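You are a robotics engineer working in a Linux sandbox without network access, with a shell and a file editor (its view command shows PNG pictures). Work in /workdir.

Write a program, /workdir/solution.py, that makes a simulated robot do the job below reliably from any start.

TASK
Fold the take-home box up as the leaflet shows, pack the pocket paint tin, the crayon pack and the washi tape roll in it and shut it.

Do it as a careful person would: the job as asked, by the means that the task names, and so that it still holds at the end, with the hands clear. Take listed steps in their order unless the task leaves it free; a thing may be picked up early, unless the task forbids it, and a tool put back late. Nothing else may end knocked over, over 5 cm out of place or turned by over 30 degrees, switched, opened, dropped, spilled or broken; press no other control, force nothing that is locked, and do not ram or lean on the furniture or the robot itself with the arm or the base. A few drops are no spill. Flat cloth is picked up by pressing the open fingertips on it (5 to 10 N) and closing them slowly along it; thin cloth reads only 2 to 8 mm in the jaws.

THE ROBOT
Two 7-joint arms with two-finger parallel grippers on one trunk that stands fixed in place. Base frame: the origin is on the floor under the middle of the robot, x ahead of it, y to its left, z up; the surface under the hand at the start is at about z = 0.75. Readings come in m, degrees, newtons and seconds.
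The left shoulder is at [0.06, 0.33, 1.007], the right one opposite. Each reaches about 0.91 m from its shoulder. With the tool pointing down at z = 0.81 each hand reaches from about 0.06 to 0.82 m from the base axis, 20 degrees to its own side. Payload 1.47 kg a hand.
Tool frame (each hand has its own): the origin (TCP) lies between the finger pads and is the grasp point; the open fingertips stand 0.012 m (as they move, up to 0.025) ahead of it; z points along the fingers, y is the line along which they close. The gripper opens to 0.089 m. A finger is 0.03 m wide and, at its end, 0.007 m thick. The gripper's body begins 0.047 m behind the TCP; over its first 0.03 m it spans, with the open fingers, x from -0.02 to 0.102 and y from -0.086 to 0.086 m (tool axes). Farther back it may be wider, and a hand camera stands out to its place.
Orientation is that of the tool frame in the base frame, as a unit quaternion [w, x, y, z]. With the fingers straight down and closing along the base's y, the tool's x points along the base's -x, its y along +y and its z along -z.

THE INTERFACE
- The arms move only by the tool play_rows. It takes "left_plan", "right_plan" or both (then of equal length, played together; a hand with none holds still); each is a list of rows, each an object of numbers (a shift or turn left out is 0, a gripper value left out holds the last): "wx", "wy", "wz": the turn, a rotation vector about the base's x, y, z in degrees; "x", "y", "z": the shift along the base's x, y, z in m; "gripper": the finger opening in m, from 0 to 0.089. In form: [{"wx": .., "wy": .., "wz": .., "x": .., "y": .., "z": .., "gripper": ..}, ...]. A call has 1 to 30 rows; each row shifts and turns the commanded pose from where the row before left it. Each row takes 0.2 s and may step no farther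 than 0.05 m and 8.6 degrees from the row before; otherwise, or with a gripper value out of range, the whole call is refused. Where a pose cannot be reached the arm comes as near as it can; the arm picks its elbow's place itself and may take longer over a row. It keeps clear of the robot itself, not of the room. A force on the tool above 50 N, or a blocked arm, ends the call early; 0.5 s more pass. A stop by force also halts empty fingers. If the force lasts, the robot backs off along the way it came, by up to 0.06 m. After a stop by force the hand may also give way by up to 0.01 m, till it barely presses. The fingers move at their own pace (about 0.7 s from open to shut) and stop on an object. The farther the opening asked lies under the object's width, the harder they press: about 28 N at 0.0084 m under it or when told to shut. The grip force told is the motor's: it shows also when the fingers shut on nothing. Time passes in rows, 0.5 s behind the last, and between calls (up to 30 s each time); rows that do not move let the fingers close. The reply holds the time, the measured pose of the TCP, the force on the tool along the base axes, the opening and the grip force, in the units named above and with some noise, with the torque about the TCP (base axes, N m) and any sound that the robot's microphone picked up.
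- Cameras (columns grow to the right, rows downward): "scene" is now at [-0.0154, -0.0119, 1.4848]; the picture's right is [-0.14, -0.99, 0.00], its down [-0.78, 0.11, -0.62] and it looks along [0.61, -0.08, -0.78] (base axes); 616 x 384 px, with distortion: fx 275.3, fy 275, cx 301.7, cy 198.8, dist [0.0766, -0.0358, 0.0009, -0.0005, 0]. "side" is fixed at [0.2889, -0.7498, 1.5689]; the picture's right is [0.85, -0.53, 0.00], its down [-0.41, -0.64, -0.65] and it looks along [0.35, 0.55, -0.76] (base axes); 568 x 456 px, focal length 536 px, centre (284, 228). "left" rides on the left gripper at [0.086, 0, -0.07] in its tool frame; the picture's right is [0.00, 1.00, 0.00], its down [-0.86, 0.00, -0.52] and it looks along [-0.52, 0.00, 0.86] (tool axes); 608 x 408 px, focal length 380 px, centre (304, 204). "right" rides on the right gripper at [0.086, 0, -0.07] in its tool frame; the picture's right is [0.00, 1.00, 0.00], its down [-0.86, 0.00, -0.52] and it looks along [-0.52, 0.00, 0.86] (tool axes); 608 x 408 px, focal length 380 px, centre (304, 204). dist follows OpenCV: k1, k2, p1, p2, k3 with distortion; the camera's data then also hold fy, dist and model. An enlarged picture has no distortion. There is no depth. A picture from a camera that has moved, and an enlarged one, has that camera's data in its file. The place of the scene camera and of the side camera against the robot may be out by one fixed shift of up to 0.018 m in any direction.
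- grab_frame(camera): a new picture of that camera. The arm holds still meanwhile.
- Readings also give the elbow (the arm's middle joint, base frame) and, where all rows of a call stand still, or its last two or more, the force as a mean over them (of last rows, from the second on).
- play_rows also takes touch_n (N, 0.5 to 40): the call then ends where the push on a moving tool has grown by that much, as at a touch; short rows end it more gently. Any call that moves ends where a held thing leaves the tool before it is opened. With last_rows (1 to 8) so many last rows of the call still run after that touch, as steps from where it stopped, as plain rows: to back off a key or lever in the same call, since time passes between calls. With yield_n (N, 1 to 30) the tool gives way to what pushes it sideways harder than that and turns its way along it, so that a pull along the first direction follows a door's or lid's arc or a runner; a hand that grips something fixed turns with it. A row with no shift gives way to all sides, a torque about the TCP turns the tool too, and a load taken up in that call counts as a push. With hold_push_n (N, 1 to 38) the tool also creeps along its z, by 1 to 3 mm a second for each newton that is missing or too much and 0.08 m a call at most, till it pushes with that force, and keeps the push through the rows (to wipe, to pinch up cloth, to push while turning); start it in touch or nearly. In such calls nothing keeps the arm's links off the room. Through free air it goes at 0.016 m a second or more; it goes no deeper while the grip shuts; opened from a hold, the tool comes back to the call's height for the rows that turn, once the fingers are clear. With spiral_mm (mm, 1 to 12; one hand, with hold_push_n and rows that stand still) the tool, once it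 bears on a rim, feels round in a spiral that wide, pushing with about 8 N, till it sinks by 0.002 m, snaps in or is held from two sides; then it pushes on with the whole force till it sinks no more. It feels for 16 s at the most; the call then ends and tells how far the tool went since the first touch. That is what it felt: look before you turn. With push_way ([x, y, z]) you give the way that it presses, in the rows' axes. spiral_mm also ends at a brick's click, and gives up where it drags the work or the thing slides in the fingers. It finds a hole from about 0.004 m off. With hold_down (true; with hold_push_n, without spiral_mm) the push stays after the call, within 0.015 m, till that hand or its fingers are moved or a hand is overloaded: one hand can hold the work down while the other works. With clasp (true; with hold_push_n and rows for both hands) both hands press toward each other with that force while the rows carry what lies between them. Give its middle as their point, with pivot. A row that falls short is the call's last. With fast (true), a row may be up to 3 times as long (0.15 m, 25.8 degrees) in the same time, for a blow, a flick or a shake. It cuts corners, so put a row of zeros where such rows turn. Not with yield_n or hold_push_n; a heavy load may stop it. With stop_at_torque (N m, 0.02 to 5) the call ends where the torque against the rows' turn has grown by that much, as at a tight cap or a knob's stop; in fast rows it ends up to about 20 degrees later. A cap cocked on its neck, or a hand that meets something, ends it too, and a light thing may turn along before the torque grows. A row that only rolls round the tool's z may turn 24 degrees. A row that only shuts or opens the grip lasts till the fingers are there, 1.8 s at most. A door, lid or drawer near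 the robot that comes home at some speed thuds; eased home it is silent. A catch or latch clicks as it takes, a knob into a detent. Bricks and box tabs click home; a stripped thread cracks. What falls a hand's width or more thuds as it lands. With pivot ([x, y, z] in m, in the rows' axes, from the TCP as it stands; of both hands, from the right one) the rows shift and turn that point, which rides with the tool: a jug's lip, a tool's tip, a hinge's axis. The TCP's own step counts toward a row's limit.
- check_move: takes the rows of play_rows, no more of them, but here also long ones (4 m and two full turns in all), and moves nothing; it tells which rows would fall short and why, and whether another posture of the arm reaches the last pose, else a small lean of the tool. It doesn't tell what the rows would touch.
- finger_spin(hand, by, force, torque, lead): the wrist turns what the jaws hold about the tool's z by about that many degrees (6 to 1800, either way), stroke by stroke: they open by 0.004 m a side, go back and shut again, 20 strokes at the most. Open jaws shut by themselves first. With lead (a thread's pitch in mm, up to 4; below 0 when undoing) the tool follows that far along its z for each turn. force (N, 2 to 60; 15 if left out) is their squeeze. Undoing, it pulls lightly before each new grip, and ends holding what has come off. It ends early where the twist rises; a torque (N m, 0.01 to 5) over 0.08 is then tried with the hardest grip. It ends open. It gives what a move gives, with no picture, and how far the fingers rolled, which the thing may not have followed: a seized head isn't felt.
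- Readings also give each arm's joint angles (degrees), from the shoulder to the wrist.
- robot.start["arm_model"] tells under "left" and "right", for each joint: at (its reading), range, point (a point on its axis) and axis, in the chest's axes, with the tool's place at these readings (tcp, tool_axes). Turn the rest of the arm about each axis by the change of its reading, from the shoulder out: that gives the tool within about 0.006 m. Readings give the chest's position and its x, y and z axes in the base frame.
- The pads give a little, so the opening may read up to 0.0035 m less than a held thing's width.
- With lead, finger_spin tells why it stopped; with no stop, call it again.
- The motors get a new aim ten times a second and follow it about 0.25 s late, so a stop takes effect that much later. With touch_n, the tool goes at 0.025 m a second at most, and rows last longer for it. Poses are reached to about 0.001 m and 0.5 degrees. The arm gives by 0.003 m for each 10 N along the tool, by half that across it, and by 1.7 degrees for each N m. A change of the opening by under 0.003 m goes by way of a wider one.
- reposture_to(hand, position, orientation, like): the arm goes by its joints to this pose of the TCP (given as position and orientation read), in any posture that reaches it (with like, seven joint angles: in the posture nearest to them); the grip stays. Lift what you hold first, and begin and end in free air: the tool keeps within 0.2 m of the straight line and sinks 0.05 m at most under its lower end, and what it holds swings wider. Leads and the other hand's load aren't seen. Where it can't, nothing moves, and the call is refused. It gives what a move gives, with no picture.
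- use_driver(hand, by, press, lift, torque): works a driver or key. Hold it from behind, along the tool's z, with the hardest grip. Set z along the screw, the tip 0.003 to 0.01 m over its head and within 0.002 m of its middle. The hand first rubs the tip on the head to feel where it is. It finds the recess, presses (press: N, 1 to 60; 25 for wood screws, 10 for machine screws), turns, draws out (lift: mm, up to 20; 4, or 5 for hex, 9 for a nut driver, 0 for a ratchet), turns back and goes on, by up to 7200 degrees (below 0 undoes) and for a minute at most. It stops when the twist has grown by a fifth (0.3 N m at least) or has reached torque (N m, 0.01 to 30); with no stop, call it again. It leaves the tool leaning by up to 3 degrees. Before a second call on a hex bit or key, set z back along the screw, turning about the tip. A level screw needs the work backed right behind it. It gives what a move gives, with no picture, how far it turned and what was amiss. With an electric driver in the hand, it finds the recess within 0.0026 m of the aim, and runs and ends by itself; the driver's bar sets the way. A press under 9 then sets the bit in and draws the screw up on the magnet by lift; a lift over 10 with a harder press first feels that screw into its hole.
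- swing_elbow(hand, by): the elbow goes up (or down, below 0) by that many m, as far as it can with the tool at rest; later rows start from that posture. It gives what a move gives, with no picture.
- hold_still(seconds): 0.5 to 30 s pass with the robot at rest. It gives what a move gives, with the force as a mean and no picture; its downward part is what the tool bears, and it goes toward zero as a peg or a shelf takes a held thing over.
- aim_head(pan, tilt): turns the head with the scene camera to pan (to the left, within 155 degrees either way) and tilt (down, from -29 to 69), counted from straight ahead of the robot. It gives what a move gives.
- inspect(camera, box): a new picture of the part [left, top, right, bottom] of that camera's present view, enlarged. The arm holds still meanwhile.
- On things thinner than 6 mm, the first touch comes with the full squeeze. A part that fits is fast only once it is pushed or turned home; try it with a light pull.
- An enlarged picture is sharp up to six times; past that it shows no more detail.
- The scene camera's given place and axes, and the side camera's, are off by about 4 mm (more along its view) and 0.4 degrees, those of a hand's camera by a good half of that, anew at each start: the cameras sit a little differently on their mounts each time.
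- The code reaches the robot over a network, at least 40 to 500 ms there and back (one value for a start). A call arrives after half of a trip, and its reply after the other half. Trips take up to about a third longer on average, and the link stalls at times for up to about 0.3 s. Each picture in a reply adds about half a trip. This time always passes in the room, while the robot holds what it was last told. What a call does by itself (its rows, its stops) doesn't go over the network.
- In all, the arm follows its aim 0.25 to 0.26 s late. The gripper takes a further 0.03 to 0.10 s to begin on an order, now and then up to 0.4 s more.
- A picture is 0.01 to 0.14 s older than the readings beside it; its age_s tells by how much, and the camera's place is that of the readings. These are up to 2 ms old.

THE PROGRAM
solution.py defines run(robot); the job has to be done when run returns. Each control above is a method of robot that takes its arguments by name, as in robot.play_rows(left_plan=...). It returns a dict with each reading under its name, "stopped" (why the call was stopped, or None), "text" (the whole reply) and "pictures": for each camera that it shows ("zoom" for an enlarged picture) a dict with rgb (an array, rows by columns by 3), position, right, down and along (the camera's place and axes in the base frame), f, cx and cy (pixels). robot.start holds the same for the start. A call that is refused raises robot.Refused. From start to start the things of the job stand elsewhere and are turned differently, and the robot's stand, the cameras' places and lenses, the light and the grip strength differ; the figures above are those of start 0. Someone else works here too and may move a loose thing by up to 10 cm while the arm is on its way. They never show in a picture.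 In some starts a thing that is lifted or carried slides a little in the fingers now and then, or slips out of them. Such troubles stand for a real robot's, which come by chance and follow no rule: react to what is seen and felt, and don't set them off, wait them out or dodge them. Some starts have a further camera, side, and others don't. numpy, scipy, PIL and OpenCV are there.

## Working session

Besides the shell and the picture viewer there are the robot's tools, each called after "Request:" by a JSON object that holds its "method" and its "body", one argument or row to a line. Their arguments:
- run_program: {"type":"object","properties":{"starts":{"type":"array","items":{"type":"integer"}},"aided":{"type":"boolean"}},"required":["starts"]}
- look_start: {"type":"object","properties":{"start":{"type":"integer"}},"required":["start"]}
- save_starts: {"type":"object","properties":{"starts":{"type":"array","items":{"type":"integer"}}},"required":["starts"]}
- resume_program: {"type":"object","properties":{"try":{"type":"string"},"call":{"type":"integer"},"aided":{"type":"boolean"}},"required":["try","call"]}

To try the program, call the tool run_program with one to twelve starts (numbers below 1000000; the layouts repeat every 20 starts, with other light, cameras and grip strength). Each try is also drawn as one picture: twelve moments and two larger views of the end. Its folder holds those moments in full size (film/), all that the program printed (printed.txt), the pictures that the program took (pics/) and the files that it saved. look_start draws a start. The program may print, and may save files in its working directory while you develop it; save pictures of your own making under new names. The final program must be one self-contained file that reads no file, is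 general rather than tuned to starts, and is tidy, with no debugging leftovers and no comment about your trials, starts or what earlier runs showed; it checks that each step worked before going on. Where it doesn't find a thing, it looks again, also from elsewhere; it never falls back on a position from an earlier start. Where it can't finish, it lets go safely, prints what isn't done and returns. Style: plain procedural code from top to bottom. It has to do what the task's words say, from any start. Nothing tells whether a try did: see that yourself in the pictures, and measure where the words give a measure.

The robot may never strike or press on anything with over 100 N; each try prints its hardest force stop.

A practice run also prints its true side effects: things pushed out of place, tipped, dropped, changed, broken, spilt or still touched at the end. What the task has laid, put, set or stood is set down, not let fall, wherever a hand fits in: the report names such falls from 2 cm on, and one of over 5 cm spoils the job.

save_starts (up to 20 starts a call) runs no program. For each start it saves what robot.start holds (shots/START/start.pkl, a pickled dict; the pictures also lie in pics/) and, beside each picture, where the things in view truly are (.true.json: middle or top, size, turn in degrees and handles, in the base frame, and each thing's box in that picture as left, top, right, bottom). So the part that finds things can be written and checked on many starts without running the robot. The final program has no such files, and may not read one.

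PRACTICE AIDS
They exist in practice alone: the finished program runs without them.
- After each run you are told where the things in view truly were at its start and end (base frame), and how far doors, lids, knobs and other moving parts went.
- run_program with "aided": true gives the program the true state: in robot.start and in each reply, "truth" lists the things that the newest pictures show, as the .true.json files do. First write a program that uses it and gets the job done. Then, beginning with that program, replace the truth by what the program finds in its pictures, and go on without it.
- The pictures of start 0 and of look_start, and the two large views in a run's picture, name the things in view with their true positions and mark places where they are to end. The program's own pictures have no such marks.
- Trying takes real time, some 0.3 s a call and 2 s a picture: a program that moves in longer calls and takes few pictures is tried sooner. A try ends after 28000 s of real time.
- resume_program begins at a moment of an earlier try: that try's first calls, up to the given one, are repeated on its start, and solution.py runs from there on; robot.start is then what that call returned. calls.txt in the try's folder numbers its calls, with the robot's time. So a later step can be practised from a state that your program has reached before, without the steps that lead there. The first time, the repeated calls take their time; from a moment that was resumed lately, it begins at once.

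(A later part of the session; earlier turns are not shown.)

```bash
cd /workdir; cat src/c_see.py src/d_survey.py src/e_items.py
```

```text
# ---------------------------------------------------------------- seeing the box

def project(shot, points, state):
    """Pixel places of base-frame points, with the camera's mounting errors taken out."""
    error = np.array([state.get((shot['camera'], i), 0.0) for i in range(6)])
    axes = np.array([shot['right'], shot['down'], shot['along']]).T
    seen = ((points - np.array(shot['position']) * 1000) @ axes - error[:3]) @ turn(error[3:], 1)
    x, y = seen[..., 0] / seen[..., 2], seen[..., 1] / seen[..., 2]
    if shot.get('dist') is not None:
        k1, k2, p1, p2, k3 = shot['dist']
        r2 = x * x + y * y
        scale = 1 + r2 * (k1 + r2 * (k2 + r2 * k3))
        x, y = (x * scale + 2 * p1 * x * y + p2 * (r2 + 2 * x * x), y * scale + 2 * p2 * x * y + p1 * (r2 + 2 * y * y))
    return np.stack([shot['cx'] + shot['f'] * x, shot['cy'] + shot.get('fy', shot['f']) * y], -1) - 0.5


def sample(image, pixels):
    pixels = pixels.astype(np.float32)
    return cv2.remap(image, pixels[..., 0], pixels[..., 1], cv2.INTER_LINEAR)


def sort_colours(shot, camera):
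    """Add maps to a picture: 'kind' is 1 on card and -1 on the blue table, 'cut' is high on corrugated edges."""
    rgb = cv2.GaussianBlur(shot['rgb'].astype(np.float32), (0, 0), 0.8) + 4
    warmth, green = np.log(rgb[..., 0] / rgb[..., 2]), np.log(rgb[..., 1] / rgb[..., 2])
    lit = rgb.max(2) > 35
    bluish = lit & (warmth < -0.15) & (green < 0)
    if bluish.mean() > 0.03:
        warmth, green = warmth - np.median(warmth[bluish]) - 0.42, green - np.median(green[bluish]) - 0.14
    card = lit & (warmth > 0.28) & (green > 0.4 * warmth)
    table = lit & (warmth < -0.18) & (green < -0.02)
    grey = shot['rgb'][..., :2].astype(np.float32).mean(2)
    bright, dark = (cv2.morphologyEx(grey, way, np.ones((5, 5))) for way in (cv2.MORPH_CLOSE, cv2.MORPH_OPEN))
    cut = cv2.GaussianBlur((bright - dark) / (bright + 20) * (rgb[..., 0] - rgb[..., 2] > 10), (0, 0), 1.2)
    red, yellow = (rgb[..., 0] - rgb[..., 1]) / rgb.max(2), (rgb[..., 1] - rgb[..., 2]) / rgb.max(2)
    items = {'paint tin': (red < -0.22) & (red - yellow / 2 < -0.25) & (yellow < 0.25),
             'crayon pack': (yellow - red / 2 > 0.27) & (yellow > 0.27),
             'tape roll': (red > 0.07) & (yellow < 0.2 * red)}
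    return dict(shot, camera=camera, kind=card.astype(np.float32) - table, red_less_blue=rgb[..., 0] - rgb[..., 2],
                cut=cut, **{name: (lit & colour).astype(np.float32) for name, colour in items.items()})


def photo(camera):
    return sort_colours(call('grab_frame', camera=camera)['pictures'][camera], camera)


def close_up(points):
    """An enlarged picture from the scene camera that holds these base-frame points."""
    pixels = project(link['scene'], np.array(points), model)
    height, width = link['scene']['kind'].shape
    middle, half = (pixels.max(0) + pixels.min(0)) / 2, (pixels.max(0) - pixels.min(0)) / 2 + 8
    half = np.array([width, height]) * min(0.5, max(half[0] / width, half[1] / height, 1 / 12))
    middle = np.clip(middle, half, [width, height] - half)
    box = [int(round(value)) for value in (*(middle - half), *(middle + half))]
    return sort_colours(call('inspect', camera='scene', box=box)['pictures']['zoom'], 'scene')


def corners(state):
    """The corners of each panel's two faces in the base frame."""
    return [np.array([(x, y, face) for x, y in PANELS[name][3]]) @ rotation.T + shift
            for name, (rotation, shift) in panel_frames(state).items() for face in (-1.5, 1.5)]


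def silhouette(shot, state):
    mask = np.zeros(shot['kind'].shape, np.uint8)
    for polygon in corners(state):
        cv2.fillPoly(mask, [np.round(project(shot, polygon, state) * 8).astype(np.int32)], 1, shift=3)
    return mask


def rim_points():
    """Points along all cut edges: the panel of each, its flat place, and its edge's direction and outward side."""
    outlines = [np.array(outline, np.float32) for _, _, _, outline in PANELS.values()]
    rim = []
    for number, outline in enumerate(outlines):
        sense = np.sign(cv2.contourArea(outline, oriented=True))
        for start, end in zip(outline, np.roll(outline, -1, 0)):
            length = np.linalg.norm(end - start)
            way = (end - start) / length
            out = np.array([way[1], -way[0]]) * sense
            for point in start + np.outer(np.arange(4, length - 3, 5), way):
                if all(cv2.pointPolygonTest(other, tuple(map(float, point + out)), False) < 0 for other in outlines):
                    rim.append((number, [*point, 0], [*way, 0], [*out, 0]))
    return (np.array(part) for part in zip(*rim))


RIM_PANEL, RIM_POINT, RIM_WAY, RIM_OUT = rim_points()


def rim_places(state, flat):
    rotations, shifts = (np.array(part)[RIM_PANEL] for part in zip(*panel_frames(state).values()))
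    return np.einsum('nij,nj->ni', rotations, flat) + shifts


def rim_pixels(shot, state, flat):
    return project(shot, rim_places(state, flat), state)


def facing(shot, state):
    """Which rim points lie on a raised cut face that is turned to the camera and that no panel hides."""
    eye, points = np.array(shot['position']) * 1000, rim_places(state, RIM_POINT)
    outward = rim_places(state, RIM_POINT + RIM_OUT) - points
    seen = (outward * (eye - points)).sum(1) > 0.55 * np.linalg.norm(eye - points, axis=1)
    seen &= points[:, 2] > TABLE + 10
    for name, (rotation, shift) in panel_frames(state).items():
        start, end = (points + outward - shift) @ rotation, (eye - shift) @ rotation
        share = start[:, 2:] / (start[:, 2:] - end[2])
        hit = (start + share * (end - start))[:, :2]
        within = (hit > np.min(PANELS[name][3], 0)) & (hit < np.max(PANELS[name][3], 0)) & (share > 0) & (share < 1)
        seen &= ~within.all(1)
    return seen


def likeness(shot, state):
    """How well the box in this state explains the picture's card and cut edges."""
    pixels = rim_pixels(shot, state, RIM_POINT)[facing(shot, state), None]
    score = (silhouette(shot, state) * shot['kind']).sum()
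    if len(pixels):
        cut = sample(cv2.dilate(shot['cut'], np.ones((5, 5))), pixels)
        score += 700 * ((np.minimum(cut, 0.35) - 0.15) * (sample(shot['kind'], pixels) > 0)).sum()
    return score


def peaks(profiles, wanted):
    """For each row, how far its highest wanted value lies from the middle, and that value."""
    rows, heights = np.arange(len(profiles)), profiles * wanted
    best = np.clip(np.argmax(heights, 1), 1, profiles.shape[1] - 2)
    before, peak, after = (profiles[rows, best + i] for i in (-1, 0, 1))
    fine = np.clip((before - after) / np.minimum(2 * (before + after - 2 * peak), -1e-6), -1, 1)
    return best + fine - profiles.shape[1] // 2, heights.max(1)


def match_rim(shot, span):
    """Pair the model's rim with steps from card to table, or with cut edges where card lies before card."""
    pixels = rim_pixels(shot, model, RIM_POINT)
    way, out, up = (rim_pixels(shot, model, RIM_POINT + step) - pixels for step in (RIM_WAY, RIM_OUT, [0, 0, 1]))
    normal = way[:, ::-1] * [1, -1] / np.linalg.norm(way, axis=1)[:, None]
    normal *= np.where((normal * out).sum(1) < 0, -1, 1)[:, None]
    flat = RIM_POINT + np.outer(np.sign((normal * up).sum(1)), [0, 0, 1.5])
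    beyond = rim_pixels(shot, model, flat) + 3 * normal
    outer = sample(silhouette(shot, model).astype(np.float32), beyond[:, None])[:, 0] < 0.3
    flat[~outer, 2] = 0
    pixels = rim_pixels(shot, model, flat)
    lines = pixels[:, None] + np.arange(-span - 4, span + 5)[:, None] * normal[:, None]
    kind, colour, cut = (sample(shot[name], lines) for name in ('kind', 'red_less_blue', 'cut'))
    step_at, step = peaks(colour[:, 3:-5] - colour[:, 5:-3], (kind[:, :-8] > 0.5) * (kind[:, 8:] < -0.5))
    ridge_at, ridge = peaks(cut[:, 4:-4], (kind[:, :-8] > 0.5) * (kind[:, 8:] > 0.5))
    good = np.where(outer, step > 8, facing(shot, model) & (ridge > 0.18))
    return flat, normal, pixels + np.where(outer, step_at, ridge_at)[:, None] * normal, good


def fit_model(shots, spreads, spans=(14, 8, 4, 4)):
    """Fit the model's named values, each within its spread, to the pictures. Tells how many rim points agree."""
    keys, prior = list(spreads), np.array([model[key] for key in spreads])
    spread = np.array(list(spreads.values()), float)
    for span in spans:
        matches = [match_rim(shot, span) for shot in shots]

        def misses(values):
            state = {**model, **dict(zip(keys, values))}
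            return np.concatenate([((rim_pixels(shot, state, flat) - found) * normal).sum(1)[good]
                                   for shot, (flat, normal, found, good) in zip(shots, matches)])

        values = np.array([model[key] for key in keys])
        miss = misses(values)
        slopes = np.array([(misses(values + nudge) - miss) / 0.05 for nudge in np.eye(len(keys)) * 0.05]).T
        step = np.zeros(len(keys))
        for _ in range(6):
            weighted = slopes.T / (1 + ((miss + slopes @ step) / (span / 4)) ** 2) / 4
            step = np.linalg.solve(weighted @ slopes + np.diag(spread ** -2),
                                   (prior - values) / spread ** 2 - weighted @ miss)
        model.update(zip(keys, values + step))
    return int((np.abs(miss + slopes @ step) < 2).sum())


# The table from above, in cells of CELL mm: rows run along x, columns along y.
CELL = 3.0
GRID = np.stack(np.meshgrid(np.arange(100, 1100, CELL), np.arange(-1000, 750, CELL), indexing='ij'), -1)


def from_above(shot, image, height=0.0):
    points = np.dstack([GRID, np.full(GRID.shape[:2], TABLE + height)])
    return sample(image, project(shot, points, model))


def cells(polygons):
    """The cells that these polygons in the base frame cover."""
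    mask = np.zeros(GRID.shape[:2], np.uint8)
    for polygon in polygons:
        places = (np.array(polygon)[:, :2] - GRID[0, 0])[:, ::-1] / CELL
        cv2.fillPoly(mask, [np.round(places * 8).astype(np.int32)], 1, shift=3)
    return mask


def shadow(shot, polygons):
    """The cells that these polygons hide from the camera."""
    eye = np.array(shot['position']) * 1000
    return cells([eye + (polygon - eye) * (eye[2] - TABLE) / (eye[2] - polygon[:, 2:]) for polygon in polygons])


def distance_from(mask):
    return cv2.distanceTransform((mask == 0).astype(np.uint8), cv2.DIST_L2, 5) * CELL


def at_cells(image, points):
    return map_coordinates(image, np.moveaxis(points[..., :2] - GRID[0, 0], -1, 0) / CELL, order=1)


def find_table(shot):
    """The cells of the table top: the hull of the large blue patches."""
    blue = (from_above(shot, shot['kind']) < -0.5).astype(np.uint8)
    _, labels, sizes, _ = cv2.connectedComponentsWithStats(cv2.morphologyEx(blue, cv2.MORPH_OPEN, np.ones((7, 7))))
    areas = sizes[1:, cv2.CC_STAT_AREA]
    patches = np.isin(labels, 1 + np.flatnonzero(areas > 0.15 * areas.max(initial=0))).astype(np.uint8)
    if not patches.any():
        return patches
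    return cv2.fillConvexPoly(np.zeros_like(patches), cv2.convexHull(cv2.findNonZero(patches)), 1)


def search_box(shot, yaws):
    """Find the box anywhere on the table, in its present shape, at one of these turns."""
    seen = from_above(shot, shot['kind']) * link['table']
    home, best = np.array([model['x'], model['y']]), -np.inf
    for yaw in yaws:
        mask = shadow(shot, corners({**model, 'yaw': yaw}))
        left, top, width, height = cv2.boundingRect(mask)
        scores = cv2.matchTemplate(seen, mask[top:top + height, left:left + width].astype(np.float32), cv2.TM_CCORR)
        _, score, _, (column, row) = cv2.minMaxLoc(scores)
        if score > best:
            best, found = score, (*(home + np.array([row - top, column - left]) * CELL), yaw)
    model.update(zip(('x', 'y', 'yaw'), found))


def fit_box(shot, guesses):
    """Fit the box to a picture, from the likeliest of these guesses at crease angles. Tells whether they agree."""
    for _ in range(2):
        model.update(max(guesses, key=lambda guess: likeness(shot, {**model, **guess})))
        spreads = {name: 4.0 if abs(model[name]) > 1 else 0.1 for name in PANELS if name != 'base'}
        agreeing = fit_model([shot], {'x': 6, 'y': 6, 'yaw': 2, **spreads}, (14, 8, 4))
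    return agreeing >= 30 and (shot['kind'][silhouette(shot, model) > 0] < 0).mean() < 0.06


def look(guesses=({},)):
    """Measure the box again, and search the table for it if it is not where it was."""
    for _ in range(2):
        if fit_box(close_up(np.vstack([polygon for guess in guesses for polygon in corners({**model, **guess})])),
                   guesses):
            return
        search_box(photo('scene'), model['yaw'] + np.arange(-30, 31, 3))
    raise RuntimeError('the box does not look as it should')


def find_item(shot, name):
    """The item's place and turn (x, y, yaw) in the base frame, or None if the picture does not show it whole."""
    length, width, height, _ = ITEMS[name]
    coarse = (from_above(shot, shot[name], height) > 0.4) & (distance_from(link['table']) < 30)
    _, labels = cv2.connectedComponents(cv2.dilate(coarse.astype(np.uint8), np.ones((3, 3))))
    areas = np.bincount(labels[coarse], minlength=1)
    for label in [label for label in np.argsort(-areas)[:4] if areas[label] > 20]:
        patch = GRID[labels == label].mean(0) + np.stack(np.meshgrid(np.arange(-80, 80), np.arange(-80, 80)), -1)
        pixels = project(shot, np.dstack([patch, np.full((160, 160), TABLE + height)]), model)
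        fine = cv2.morphologyEx((sample(shot[name], pixels) > 0.5).astype(np.uint8), cv2.MORPH_OPEN, np.ones((3, 3)))
        fine = (fine > 0) & (at_cells((labels == label).astype(np.float32), patch) > 0.1)
        if not fine.any():
            continue
        middle, sizes, yaw = cv2.minAreaRect(patch[fine].astype(np.float32))
        extra = np.array([max(sizes) - length, min(sizes) - width])
        if extra.min() > -9 and extra.max() < 25:
            # The item's walls show on the camera's side only, so its top is measured from the other side.
            yaw += 90 * (sizes[0] < sizes[1])
            axes = rz(yaw)[:2, :2]
            view = (middle - np.array(shot['position'][:2]) * 1000) @ axes
            return np.array([*(middle + axes @ (np.clip(view / 30, -1, 1) * np.maximum(extra, 0) / 2)), yaw])
    return None


# ---------------------------------------------------------------- finding things and making room

def find_blank():
    """Find the flat blank, and learn the cameras' mounting errors from views of it all round."""
    for hand in aim:
        stow(hand)
    for pan, tilt in ((-8, 55), (-25, 50), (10, 50)):
        call('aim_head', pan=pan, tilt=tilt)
        link['scene'] = photo('scene')
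        link['table'] = find_table(link['scene'])
        search_box(link['scene'], range(-60, 61, 3))
        if fit_model([link['scene']], {'x': 30, 'y': 30, 'yaw': 5}, (4, 4, 3)) > 100:
            break
    else:
        raise RuntimeError('the blank was not found')
    shots = []
    for yaw in (-90, -180, -270):
        rotation = rz(yaw - model['yaw']) @ DOWN
        move('right', [tips(rotation[:, 0] * (30 if yaw == -180 else 80) + [0, 0, 240], rotation, 89)], step=45)
        settle('right')
        shots.append(photo('right'))
    stow('right')
    scene = close_up(np.vstack(corners(model)))
    fit_model(shots, {'x': 30, 'y': 30, 'yaw': 2}, (50, 30, 16, 10))
    fit_model([scene], {('scene', i): 15 for i in range(3)}, (30, 16, 8))
    spreads = {'x': 10, 'y': 10, 'yaw': 1}
    spreads.update({('right', i): 2.0 if i < 3 else 0.25 for i in range(6)})
    spreads.update({('scene', i): 15.0 if i < 3 else 0.4 for i in range(6)})
    if fit_model([scene, *shots], spreads, (10, 6, 4, 3)) < 300:
        raise RuntimeError('the cameras do not agree on the blank')
    link['scene'] = photo('scene')
    link['table'] = find_table(link['scene'])


def locate(name):
    """Look for an item: from the head, beside the box and then all over the table, and then from the left hand."""
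    x, y = model['x'], model['y']
    for middle, half in (((x, y + 270), 200), ((x + 150, y + 330), 130), ((x - 60, y + 330), 130), ((x, y), 200),
                         ((x + 150, y + 150), 130), ((x, y + 500), 200), ((x, y - 300), 250)):
        place = find_item(close_up([(middle[0] + dx, middle[1] + dy, TABLE)
                                    for dx in (-half, half) for dy in (-half, half)]), name)
        if place is not None:
            return place
    for spot in ((400, 200), (550, 200), (480, 0)):
        move('left', [(np.array([*spot, TABLE + 290]), rz(20) @ DOWN, 89)])
        settle('left')
        place = find_item(photo('left'), name)
        if place is not None:
            return place
    raise RuntimeError(f'the {name} was not found')


def item_outline(name, place, height=0.0):
    length, width = ITEMS[name][:2]
    outline = np.array([(x * length / 2, y * width / 2, 0) for x, y in ((1, 1), (1, -1), (-1, -1), (-1, 1))])
    return outline @ rz(place[2]).T + [place[0], place[1], TABLE + height]


def item_radius(name):
    length, width = ITEMS[name][:2]
    return np.hypot(length, width) / 2 if length > width else length / 2


def placed(points, poses):
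    """Points in box coordinates as they would lie in the base frame for each pose (x, y, yaw) of the box."""
    points, poses = np.array(points, float), np.array(poses, float)[:, None]
    c, s = cos(poses[..., 2]), sin(poses[..., 2])
    return np.stack([poses[..., 0] + c * points[:, 0] - s * points[:, 1],
                     poses[..., 1] + s * points[:, 0] + c * points[:, 1]], -1)


def box_pose():
    return np.array([model['x'], model['y'], model['yaw']])


def obstacle_distance(places):
    """For each cell, how far it is from anything on the table that is neither the box nor an item."""
    shot = photo('scene')
    known = shadow(shot, corners(model) + [item_outline(name, place, height)
                                           for name, place in places.items() for height in (0, 19)])
    other = (from_above(shot, shot['kind']) > -0.5) & (link['table'] > 0) & (distance_from(known) > 9)
    return distance_from(cv2.morphologyEx(other.astype(np.uint8), cv2.MORPH_OPEN, np.ones((7, 7))))


def choose_work_pose(clearance, places):
    """The pose of the box that both arms reach best, on the table, clear of the leaflet and near where it lies."""
    poses = np.array([(x, y, yaw) for x in range(300, 621, 10) for y in range(-200, 101, 10)
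                      for yaw in range(-15, 11, 5)] + [box_pose()], float)
    cost = (np.linalg.norm(poses[:, :2] - box_pose()[:2], axis=1) / 40) ** 2 + ((poses[:, 2] + 7) / 3) ** 2
    wrists = {'right': [(160, 35), (140, -110), (0, -640), (-200, -470), (225, -470)],
              'left': [(140, 110), (0, 225), (0, 53), (32, -27)]}
    for hand, points in wrists.items():
        reach = np.linalg.norm(placed(points, poses) - SHOULDER[hand][:2], axis=-1)
        cost += ((np.maximum(reach - 630, 0) / 5) ** 2 + (np.maximum(290 - reach, 0) / 10) ** 2).sum(1)
    far_edge = [(135, y) for y in range(-140, 141, 35)] + [(122, -200), (122, -290), (0, 220), (0, -380)]
    cost += (np.maximum(80 - at_cells(clearance, placed(far_edge, poses)).min(1), 0) / 3) ** 2
    inside = distance_from(1 - link['table']) - distance_from(link['table'])
    support = at_cells(inside, placed(PANELS['base'][3] + [(0, 200), (0, -330)], poses))
    cost += (np.maximum(35 - support.min(1), 0) / 1.5) ** 2
    for name, place in places.items():
        offset = place[:2] - poses[:, :2]
        across = offset[:, 0] * cos(poses[:, 2]) + offset[:, 1] * sin(poses[:, 2])
        along = offset[:, 1] * cos(poses[:, 2]) - offset[:, 0] * sin(poses[:, 2])
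        cost += 10 * ((along < 260 + item_radius(name)) & (np.abs(across) < 160 + item_radius(name)))
    return poses[np.argmin(cost)]


def make_room():
    """Choose where to fold the box, and move the items that lie in the way there or too far out."""
    places = {name: locate(name) for name in ITEMS}
    clearance = obstacle_distance(places)
    link['work'] = choose_work_pose(clearance, places)
    track = np.linspace(box_pose(), link['work'], 30)
    blank = both_halves([(138, -350), (138, 148), (85, 205)])
    room = both_halves([(150, -440), (160, 160), (95, 225), (45, 260)])
    from_work = distance_from(cells([*placed(blank, track), *placed(room, track[-1:])]))
    reach = np.linalg.norm(GRID - SHOULDER['left'][:2], axis=-1)
    inside = distance_from(1 - link['table'])
    for name in sorted(ITEMS, key=lambda name: -at_cells(from_work, places[name][None])[0]):
        if (from_work[cells([item_outline(name, places[name])]) > 0].min() > 3
                and at_cells(reach.astype(np.float32), places[name][None])[0] < 690):
            continue
        radius = item_radius(name)
        slack = np.minimum.reduce([from_work - radius, inside - radius, clearance - radius - 50, 660 - reach,
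                                   reach - 250, *(np.linalg.norm(GRID - place[:2], axis=-1) - radius - 15
                                                  - item_radius(other) for other, place in places.items()
                                                  if other != name)])
        score = np.minimum(slack, 12) - np.linalg.norm(GRID - places[name][:2], axis=-1) / 100
        if slack.max() < -15:
            raise RuntimeError(f'there is no room to put the {name} aside')
        spot = GRID[np.unravel_index(np.argmax(score), score.shape)]
        places[name] = transfer(name, places, np.array([*spot, places[name][2]]), 0)
    stow('left')


# ---------------------------------------------------------------- handling the items

def grasp_pose(name, place, others):
    """The yaw, lean and roll of the left hand that reach an item, as upright and clear of others as can be."""
    length, width = ITEMS[name][:2]
    best = (np.inf, None)
    for yaw in 30 + (place[2] + np.arange(0, 360, 180 if length > width else 20) - 30) % 360:
        fingers = place[:2] + np.outer([-1, 1], rz(yaw)[:2, 1]) * (width / 2 + 15)
        crowd = sum(max(0, item_radius(other) + 20 - np.linalg.norm(fingers - spot[:2], axis=1).min())
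                    for other, spot in others.items() if other != name)
        for lean in (0, 10, -10, 20, -20, 30):
            for roll in (0, 10, -10, 18, -18):
                wrist = [*place[:2], TABLE + 60] - 271 * (rz(yaw) @ ry(lean) @ rx(roll) @ DOWN)[:, 2]
                cost = (abs(lean) + 3 * abs(roll) + crowd + abs(yaw - 140) / 30
                        + 5 * max(0, np.linalg.norm(wrist - SHOULDER['left']) - 680))
                if yaw < 290 and cost < best[0]:
                    best = (cost, (yaw, lean, roll))
    return best[1]


def over(point, height, yaw, lean, roll, gap):
    """The waypoint that has the left fingertips at the right level for an item whose underside is at this height."""
    rotation = rz(yaw) @ ry(lean) @ rx(roll) @ DOWN
    level = TABLE + height + 5 + 13 * abs(sin(lean)) + gap / 2 * abs(sin(roll))
    return np.array([*point[:2], level]) - rotation[:, 2] * finger_length(gap), rotation, gap


def pick(name, place, others):
    """Find the item again from just above it and take it. Tells where it lay and how the hand holds it."""
    width = ITEMS[name][1]
    for _ in range(4):
        grasp = grasp_pose(name, place, others)
        move('left', [over(place, 100, *grasp, 80)], step=45)
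        settle('left')
        seen = find_item(photo('left'), name)
        if seen is None:
            stow('left')
            place = locate(name)
            continue
        moved, place = np.linalg.norm(seen[:2] - place[:2]), seen
        if moved < 15:
            break
    else:
        raise RuntimeError(f'the {name} does not lie still under the hand')
    if width < ITEMS[name][0]:
        grasp = (grasp[0] + (place[2] - grasp[0] + 90) % 180 - 90, *grasp[1:])
    floor = 3 if np.abs(to_box([*place[:2], TABLE])).max() < 80 else 0
    gap = width + (10 if floor else 24)
    move('left', [over(place, 70, *grasp, gap), over(place, 26 + floor, *grasp, gap)], step=25)
    if move('left', [over(place, floor, *grasp, gap)], step=5, touch_n=5) == 'touched':
        raise RuntimeError(f'the fingers met something over the {name}')
    grip('left', width - 10)
    if not width - 6 < opening('left') < width + 4:
        grip('left', gap)
        raise RuntimeError(f'the {name} is not in the fingers')
    return place, grasp


def transfer(name, places, goal, floor):
    """Carry an item to a goal (x, y, yaw) on the table (floor 0) or in the box (floor 3). Tells where it ends."""
    width, place = ITEMS[name][1], places[name]
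    for _ in range(4):
        try:
            place, (yaw, lean, roll) = pick(name, place, places)
            end_yaw = yaw if not floor else min(goal[2] + np.array([0, 180]), key=lambda a: abs(a - yaw))

            def carried(point, height, at_yaw, at_roll=0):
                return (*over(point, height, at_yaw, lean, at_roll, width)[:2], None)

            top = 67 if floor else 32
            way = goal[:2] - place[:2]
            rim = goal[:2] - way * min(1, 200 / max(np.linalg.norm(way), 1))
            if move('left', [carried(place, 32, yaw, roll), carried(rim, top, yaw), carried(goal, top, end_yaw),
                             carried(goal, floor + 24, end_yaw)], step=20) == 'lost':
                raise RuntimeError(f'the {name} slipped out')
            move('left', [carried(goal, floor - 4, end_yaw)], step=2.5, touch_n=3)
            grip('left', width + 7)
            move('left', [shifted('left', -aim['left'][1][:, 2] * 25), over(goal, 110, end_yaw, lean, 0, width + 7)], 25)
            grip('left', 80)
            place = find_item(photo('left'), name)
            if place is not None and np.linalg.norm(place[:2] - goal[:2]) < (12 if floor else 20):
                return place
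            raise RuntimeError(f'the {name} is not where it was to go')
        except RuntimeError as trouble:
            print(f'Trying again: {trouble}.')
            if link['now']['left_gripper_force'] > 5 and opening('left') > width - 8:
                move('left', [shifted('left', [0, 0, -tips_now('left')[2]])], step=3, touch_n=3)
                grip('left', width + 10)
            stow('left')
            place = locate(name)
    raise RuntimeError(f'the {name} could not be moved')


def pack():
    """Set the three items down side by side in the box, clear of where the wings and the flap will go."""
    for hand in aim:
        stow(hand)
    places = {name: locate(name) for name in ITEMS}
    look()
    for name, (_, _, _, spot) in ITEMS.items():
        goal = np.array([*from_box((*spot, 0))[:2], model['yaw'] + 90])
        if np.linalg.norm(places[name][:2] - goal[:2]) > 12:
            places[name] = transfer(name, places, goal, 3)
    stow('left')
```

```bash
cd /workdir; cat dev/build.py; cat dev/tr; ls dev runs | head -150
```

```text
import sys,glob,base64,pickle
# usage: build.py final | dev [first=..] [last=..] [retries=..] [from=TRY]
src=''.join(open(f).read() for f in sorted(glob.glob('src/*.py')))
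if sys.argv[1]=='dev':
    o=dict(a.split('=') for a in sys.argv[2:]); opt={k:int(v) for k,v in o.items() if k in('first','last','retries','patch')}
    if 'from' in o:
        sts=[]
        for tr in o['from'].split(','):
            fs=glob.glob(f"runs/{tr}/**/state{opt['first']}_*.pkl",recursive=True); fs.sort(key=lambda f:int(f[:-4].split('_')[-1])); f=fs[int(o.get('k',0))]
            st=pickle.load(open(f,'rb')); print('resume',tr,'call',st['n'])
            if 't' not in st:
                import re; st['t']=float(re.search(r'@%d t=(\d+)'%st['n'],open(f'runs/{tr}/printed.txt').read()).group(1))
            st['arm']=pickle.load(open('shots/%d/start.pkl'%(int(tr.split('start')[1])%20),'rb'))['arm_model']; sts.append(st)
        opt['state']=base64.b64encode(pickle.dumps(sts)).decode()
    src+=open('dev/harness.py').read()+f'OPT={opt!r}\n'
    if 'extra' in o: src+=open(o['extra']).read()
open('solution.py','w').write(src); compile(src,'s','exec')
#!/bin/bash
awk -v a=$2 -v b=$3 '$1>=a&&$1<=b' /workdir/runs/$1/trace.txt | grep -v "stow\.\|rise\." | cut -d' ' -f1,3- | sed 's/_run_code\.//; s/\. / /g; s/\.\]/]/g; s/  */ /g; s/\[ /[/g; s/STOP stopped in//'
dev:
build.py
col.py
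e1.py
e2.py
e3.py
e4.py
e5.py
e6.py
e7.py
e8.py
fitc.py
harness.py
ik.py
lib0.py
lib1.py
mont.py
o1.py
o2.py
o3.py
o4.py
o5.py
o6.py
o7.py
o8.py
o9.py
off.py
rect.py
rl.py
s1.py
s2.py
s3.py
s4.py
s5.py
s6.py
s7.py
t.py
top.py
tr

runs:
002_start0
003_start3
004_start5
005_start18
006_start18
007_start18
008_start18
009_start18
010_start18
011_start18
012_start18
013_start18
014_start18
015_start7
016_start7
017_start13
018_start7
019_start17
020_start17
021_start17
022_start17
023_start17
023_start7
024_start17
025_start17
026_start17
027_start17
028_start17
029_start17
030_start17
031_start17
032_start17
033_start17
034_start17
035_start17
036_start17
037_start17
038_start17
039_start17
040_start17
041_start17
042_start17
043_start17
044_start17
045_start17
046_start17
047_start17
048_start17
049_start17
050_start17
051_start17
052_start20
052_start21
052_start26
052_start31
053_start17
053_start3
053_start7
054_start17
054_start7
055_start12
055_start17
055_start3
055_start7
056_start12
056_start17
056_start3
056_start7
057_start12
057_start16
057_start17
057_start7
058_start7
059_start7
060_start7
061_start7
062_start11
062_start12
062_start16
062_start2
062_start6
062_start7
063_start2
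064_start2
```

```bash
cd /workdir; cat dev/harness.py; ls runs/064_start2 runs/064_start2/film; dev/tr 064_start2 188 300
```

```text
# ======== dev harness
import pickle,base64,traceback
np.set_printoptions(precision=1,suppress=True,linewidth=200)
DEV=dict(n=0,truth={},last=[])
_call,_look,_run=call,look,run
SH={'front wall':'A','wall top':'B','inner wall':'C','far side':'sF','near side':'sN','far front ear':'efF','near front ear':'efN','far back ear':'ebF','near back ear':'ebN','back wall':'bk','lid':'lid','far wing':'wF','near wing':'wN','flap':'fl'}
def tname(k): return 'take-home box '+k.replace('far ','left ').replace('near ','right ').replace('wing','lid wing').replace('flap','lid flap')
DEV['tp']={}
def extra(r,hs):
    out=''
    for h in hs:
        J=r[h+'_joint angles']
        out+=''.join(f' J{i+1}={J[i]:.0f}' for i in (0,2,4,6) if abs(J[i])>168)+(f' J6={J[5]:.0f}' if abs(J[5])<12 or abs(J[5])>115 else '')
    for h in aim:
        J=np.array(r[h+'_joint angles'])
        if h not in hs and h in DEV and np.abs(J-DEV[h]).max()>1.5: out+=f' idle {h} {DEV[h].round()}->{J.round()}'
        DEV[h]=J
    T={t['name']:t for t in r.get('truth') or []}
    for k,v in SH.items():
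        t=T.get(tname(k))
        if t and abs(t['now']-DEV['tp'].get(k,0))>1.5: out+=f" {v}={t['now']:.0f}"; DEV['tp'][k]=t['now']
    return out
def call(control,**a):
    DEV['n']+=1
    r=_call(control,**a)
    if 'left_position' in r:
        fr=[f for f in traceback.extract_stack()[:-1] if f.name not in('f','run','<module>','call','move')][-2:]
        hs=[h for h in aim if h+'_plan' in a or a.get('hand')==h]
        if control not in('grab_frame','inspect'):
            o=[h for h in aim if h not in hs and np.linalg.norm(force(h))>3]
            DEV.setdefault('tr',open('trace.txt','w')) if 'tr' not in DEV else 0
            DEV['tr'].write(f"{DEV['n']} t{r['t']:.0f} {fr[0].name[:10]}.{fr[1].name[:10]}:{fr[1].lineno} "+' '.join(f"{h[0].upper()}{tips_now(h)} F{force(h).round()} g{opening(h):.1f}/{r[h+'_gripper_force']:.0f}" for h in hs+o)+(' STOP '+r['stopped'][:60] if r.get('stopped') else '')+' '.join(re.findall('heard.*',r['text']))+extra(r,hs)+'\n'); DEV['tr'].flush()
    if r.get('truth'): DEV['last']={t['name']:t for t in r['truth']}
    if r.get('stopped') and 'as much as was asked' not in r['stopped'] and 'held thing' not in r['stopped']: print('  STOP',DEV['n'],r['stopped'][:110]); open('stops.txt','a').write(f"{DEV['n']} {a}\n{r['text']}\n")
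    for l in r['text'].split('\n'):
        if 'out of reach' in l or 'leant' in l or 'thud' in l: print('  >>',DEV['n'],l[:160])
    return r
DEV['prev']={}
_fit_box=fit_box
def fit_box(shot,guesses):
    T=DEV['last']
    pickle.dump(dict(shot={k:v for k,v in shot.items() if k in('rgb','position','right','down','along','f','fy','cx','cy','dist','camera')},model=dict(model),guesses=list(guesses),step=DEV.get('step'),truth={k:T[tname(k)]['now'] for k in SH if T and tname(k) in T}),open(f"look{DEV['n']:04d}.pkl",'wb'))
    return _fit_box(shot,guesses)
def look(*a,**k):
    try: _look(*a,**k)
    finally:
        T=DEV['last']; out=f"  L{DEV['n']} ({model['x']:.0f},{model['y']:.0f},{model['yaw']:.1f})"
        if T and 'take-home box' in T:
            fr=panel_frames(model); A=[];B=[]
            for k in ['base',*SH]:
                t=T.get(tname(k) if k!='base' else 'take-home box')
                if t and (k=='base' or k in('far side','near side','back wall','front wall','lid')):
                    st={**model,**{q:T[tname(q)]['now'] for q in SH if tname(q) in T}}; R,s_=panel_frames(st)[k]
                    o=np.array(PANELS[k][3]); A.append(to_box(R@[*(o.max(0)+o.min(0))/2,0]+s_)[:2]); B.append(to_box(np.array(t['centre'])*1000)[:2])
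            A=np.array(A);B=np.array(B); a=A-A.mean(0); b=B-B.mean(0)
            y=np.degrees(np.arctan2((a[:,0]*b[:,1]-a[:,1]*b[:,0]).sum(),(a*b).sum()+1e-9)); e=B.mean(0)-rz(y)[:2,:2]@A.mean(0)
            out+=f" e({-e[0]:.1f},{-e[1]:.1f},{-y:.1f})"
        for k,v in SH.items():
            t=T.get(tname(k)) if T else None; cur=(model[k],t['now'] if t else None); old=DEV['prev'].get(k,(0,0))
            if abs(cur[0]-old[0])>2 or (t and abs(cur[1]-(old[1] or 0))>2):
                out+=f" {v}={cur[0]:.0f}"+(f"/{cur[1]:.0f}" if t else ''); DEV['prev'][k]=cur
            if t and abs(cur[0]-cur[1])>7:
                out+=f" !{v}={cur[0]:.0f}/{cur[1]:.0f}"
                if OPT.get('patch'): model[k]=cur[1]
        print(out)
def wrap(i,title,step):
    def f(*a):
        keep={k:v for k,v in link.items() if k in('work',)}
        pickle.dump(dict(model=dict(model),link=keep,n=DEV['n'],t=link['now']['t']),open(f'state{i}_{DEV["n"]}.pkl','wb'))
        print(f"#{i} {title} @{DEV['n']} t={link['now']['t']:.0f}")
        DEV['tries']=DEV.get('tries',0)+1 if DEV.get('step')==i else 0; DEV['step']=i
        if DEV['tries']>OPT.get('retries',3): raise SystemExit
        step(*a)
        if i==1: print('  work',link['work'])
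    return f
def run(robot):
    global STEPS
    STEPS=[(t,wrap(i,t,s),a) for i,(t,s,a) in enumerate(STEPS)][OPT.get('first',0):OPT.get('last',99)+1]
    if 'state' in OPT:
        st=min(pickle.loads(base64.b64decode(OPT['state'])),key=lambda s:abs(s['t']-robot.start.get('t',s['t']))); DEV['n']=st['n']; OPT['arm']=st['arm']
        def restore():
            if 'left_position' not in link['now']: call('hold_still',seconds=0.5)
            model.update(st['model']); link.update(st['link']); link['scene']=photo('scene'); link['table']=find_table(link['scene'])
        STEPS.insert(0,('restore',restore,()))
        if 'left_position' not in robot.start:
            r=robot.hold_still(seconds=0.5); DEV['n']+=1; robot.start={**robot.start,**r}
        if 'arm_model' not in robot.start: robot.start['arm_model']=OPT['arm']
    try: _run(robot)
    except SystemExit: print('dev stop')
runs/064_start2:
calls.txt
film
film.png
look0144.pkl
look0151.pkl
look0157.pkl
look0167.pkl
look0173.pkl
look0180.pkl
look0186.pkl
look0193.pkl
look0201.pkl
look0206.pkl
look0210.pkl
look0221.pkl
pics
printed.txt
solution.py
state5_141.pkl
state6_161.pkl
state7_190.pkl
state7_221.pkl
trace.txt

runs/064_start2/film:
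00_218s.png
01_218s.png
02_230s.png
03_245s.png
04_258s.png
05_272s.png
06_288s.png
07_304s.png
08_322s.png
09_340s.png
10_360s.png
11_362s.png
188 fold_ears.stow:221 L[-232.7 454.8 268.2] F[-0 0 -0] g49.7/0 R[3.4 -40.8 3.8] F[-1 -1 14] g0.4/21
190 fold_ears.stow:227 L[-233.1 457.2 265.8] F[0 1 1] g0.0/20 R[3.4 -40.8 3.8] F[-0 0 13] g0.4/22
191 brace.press:241 R[3.4 -40.7 3.3] F[-5 -5 24] g0.4/21
192 brace.press:241 R[3.3 -40.7 3.5] F[-2 -3 24] g0.4/21
195 bend_front.prise:829 L[1.2 213 0.9] F[-0 4 5] g0.0/20 R[3.5 -40.6 3.5] F[-2 -3 24] g0.4/21
196 bend_front.prise:835 L[1.1 212.9 1 ] F[1 9 0] g0.0/20 R[3.5 -40.6 3.5] F[-2 -2 24] g0.4/21
197 bend_front.prise:835 L[1.1 212.8 1 ] F[-2 13 4] g0.0/20 R[3.5 -40.7 3.5] F[-2 -3 24] g0.4/21
198 bend_front.prise:840 L[-0.6 155.4 79.7] F[0 1 0] g0.0/20 R[3.7 -41 3.5] F[-1 -3 24] g0.4/20 B=10
199 bend_front.prise:841 L[0.9 225 71.8] F[0 0 0] g0.0/20 R[3.6 -40.9 3.5] F[-2 -4 25] g0.4/21
200 fold_front.bend_front:958 L[-0.5 216 49.4] F[0 0 -0] g0.0/20 R[3.6 -40.9 3.5] F[-0 -4 25] g0.4/21
202 fold_front.bend_front:965 L[1.4 211.3 4.6] F[1 0 0] g0.0/20 R[3.7 -40.6 3.5] F[-1 -3 24] g0.4/21
203 fold_front.bend_front:966 L[-0 173.7 43.2] F[-2 7 6] g0.0/20 R[3.8 -40.6 3.5] F[-1 -3 23] g0.4/21 B=47 C=15
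204 fold_front.bend_front:968 L[1.7 115.4 37.5] F[0 -3 8] g0.0/20 R[3.8 -40.6 3.5] F[-1 -2 24] g0.4/21 B=119
205 fold_front.bend_front:969 L[1.6 184.8 44.3] F[-0 -0 0] g0.0/20 R[3.8 -40.5 3.5] F[-1 -3 23] g0.4/21 B=59 C=4
207 fold_front.bend_front:974 L[1.3 162.2 7.6] F[-1 -1 0] g0.0/19 R[3.7 -40.5 3.5] F[-1 -3 23] g0.4/21
208 fold_front.bend_front:975 L[0.2 99 54.7] F[1 1 3] g0.0/20 R[3.8 -40.3 3.5] F[-2 -2 25] g0.4/21 A=2 B=109 C=9
209 fold_front.bend_front:977 L[0.1 158.5 52.9] F[-5 5 9] g0.0/20 R[3.8 -40.3 3.5] F[-0 -2 25] g0.4/21 A=-0 B=58 C=4
213 let_go.stow:221 L[-230.7 461.2 268.2] F[-0 0 0] g0.0/20 R[3.9 -40.2 3.5] F[0 -3 23] g0.4/21
215 let_go.stow:227 L[-230.8 458.6 264.9] F[-1 -1 0] g0.0/20 R[3.9 -40.2 3.5] F[-1 -3 24] g0.4/21
218 let_go.stow:221 R[-148.5 -467.3 263 ] F[0 -1 0] g0.4/21
220 let_go.stow:227 R[-149.5 -467.8 265.5] F[-0 0 -0] g0.4/21
```

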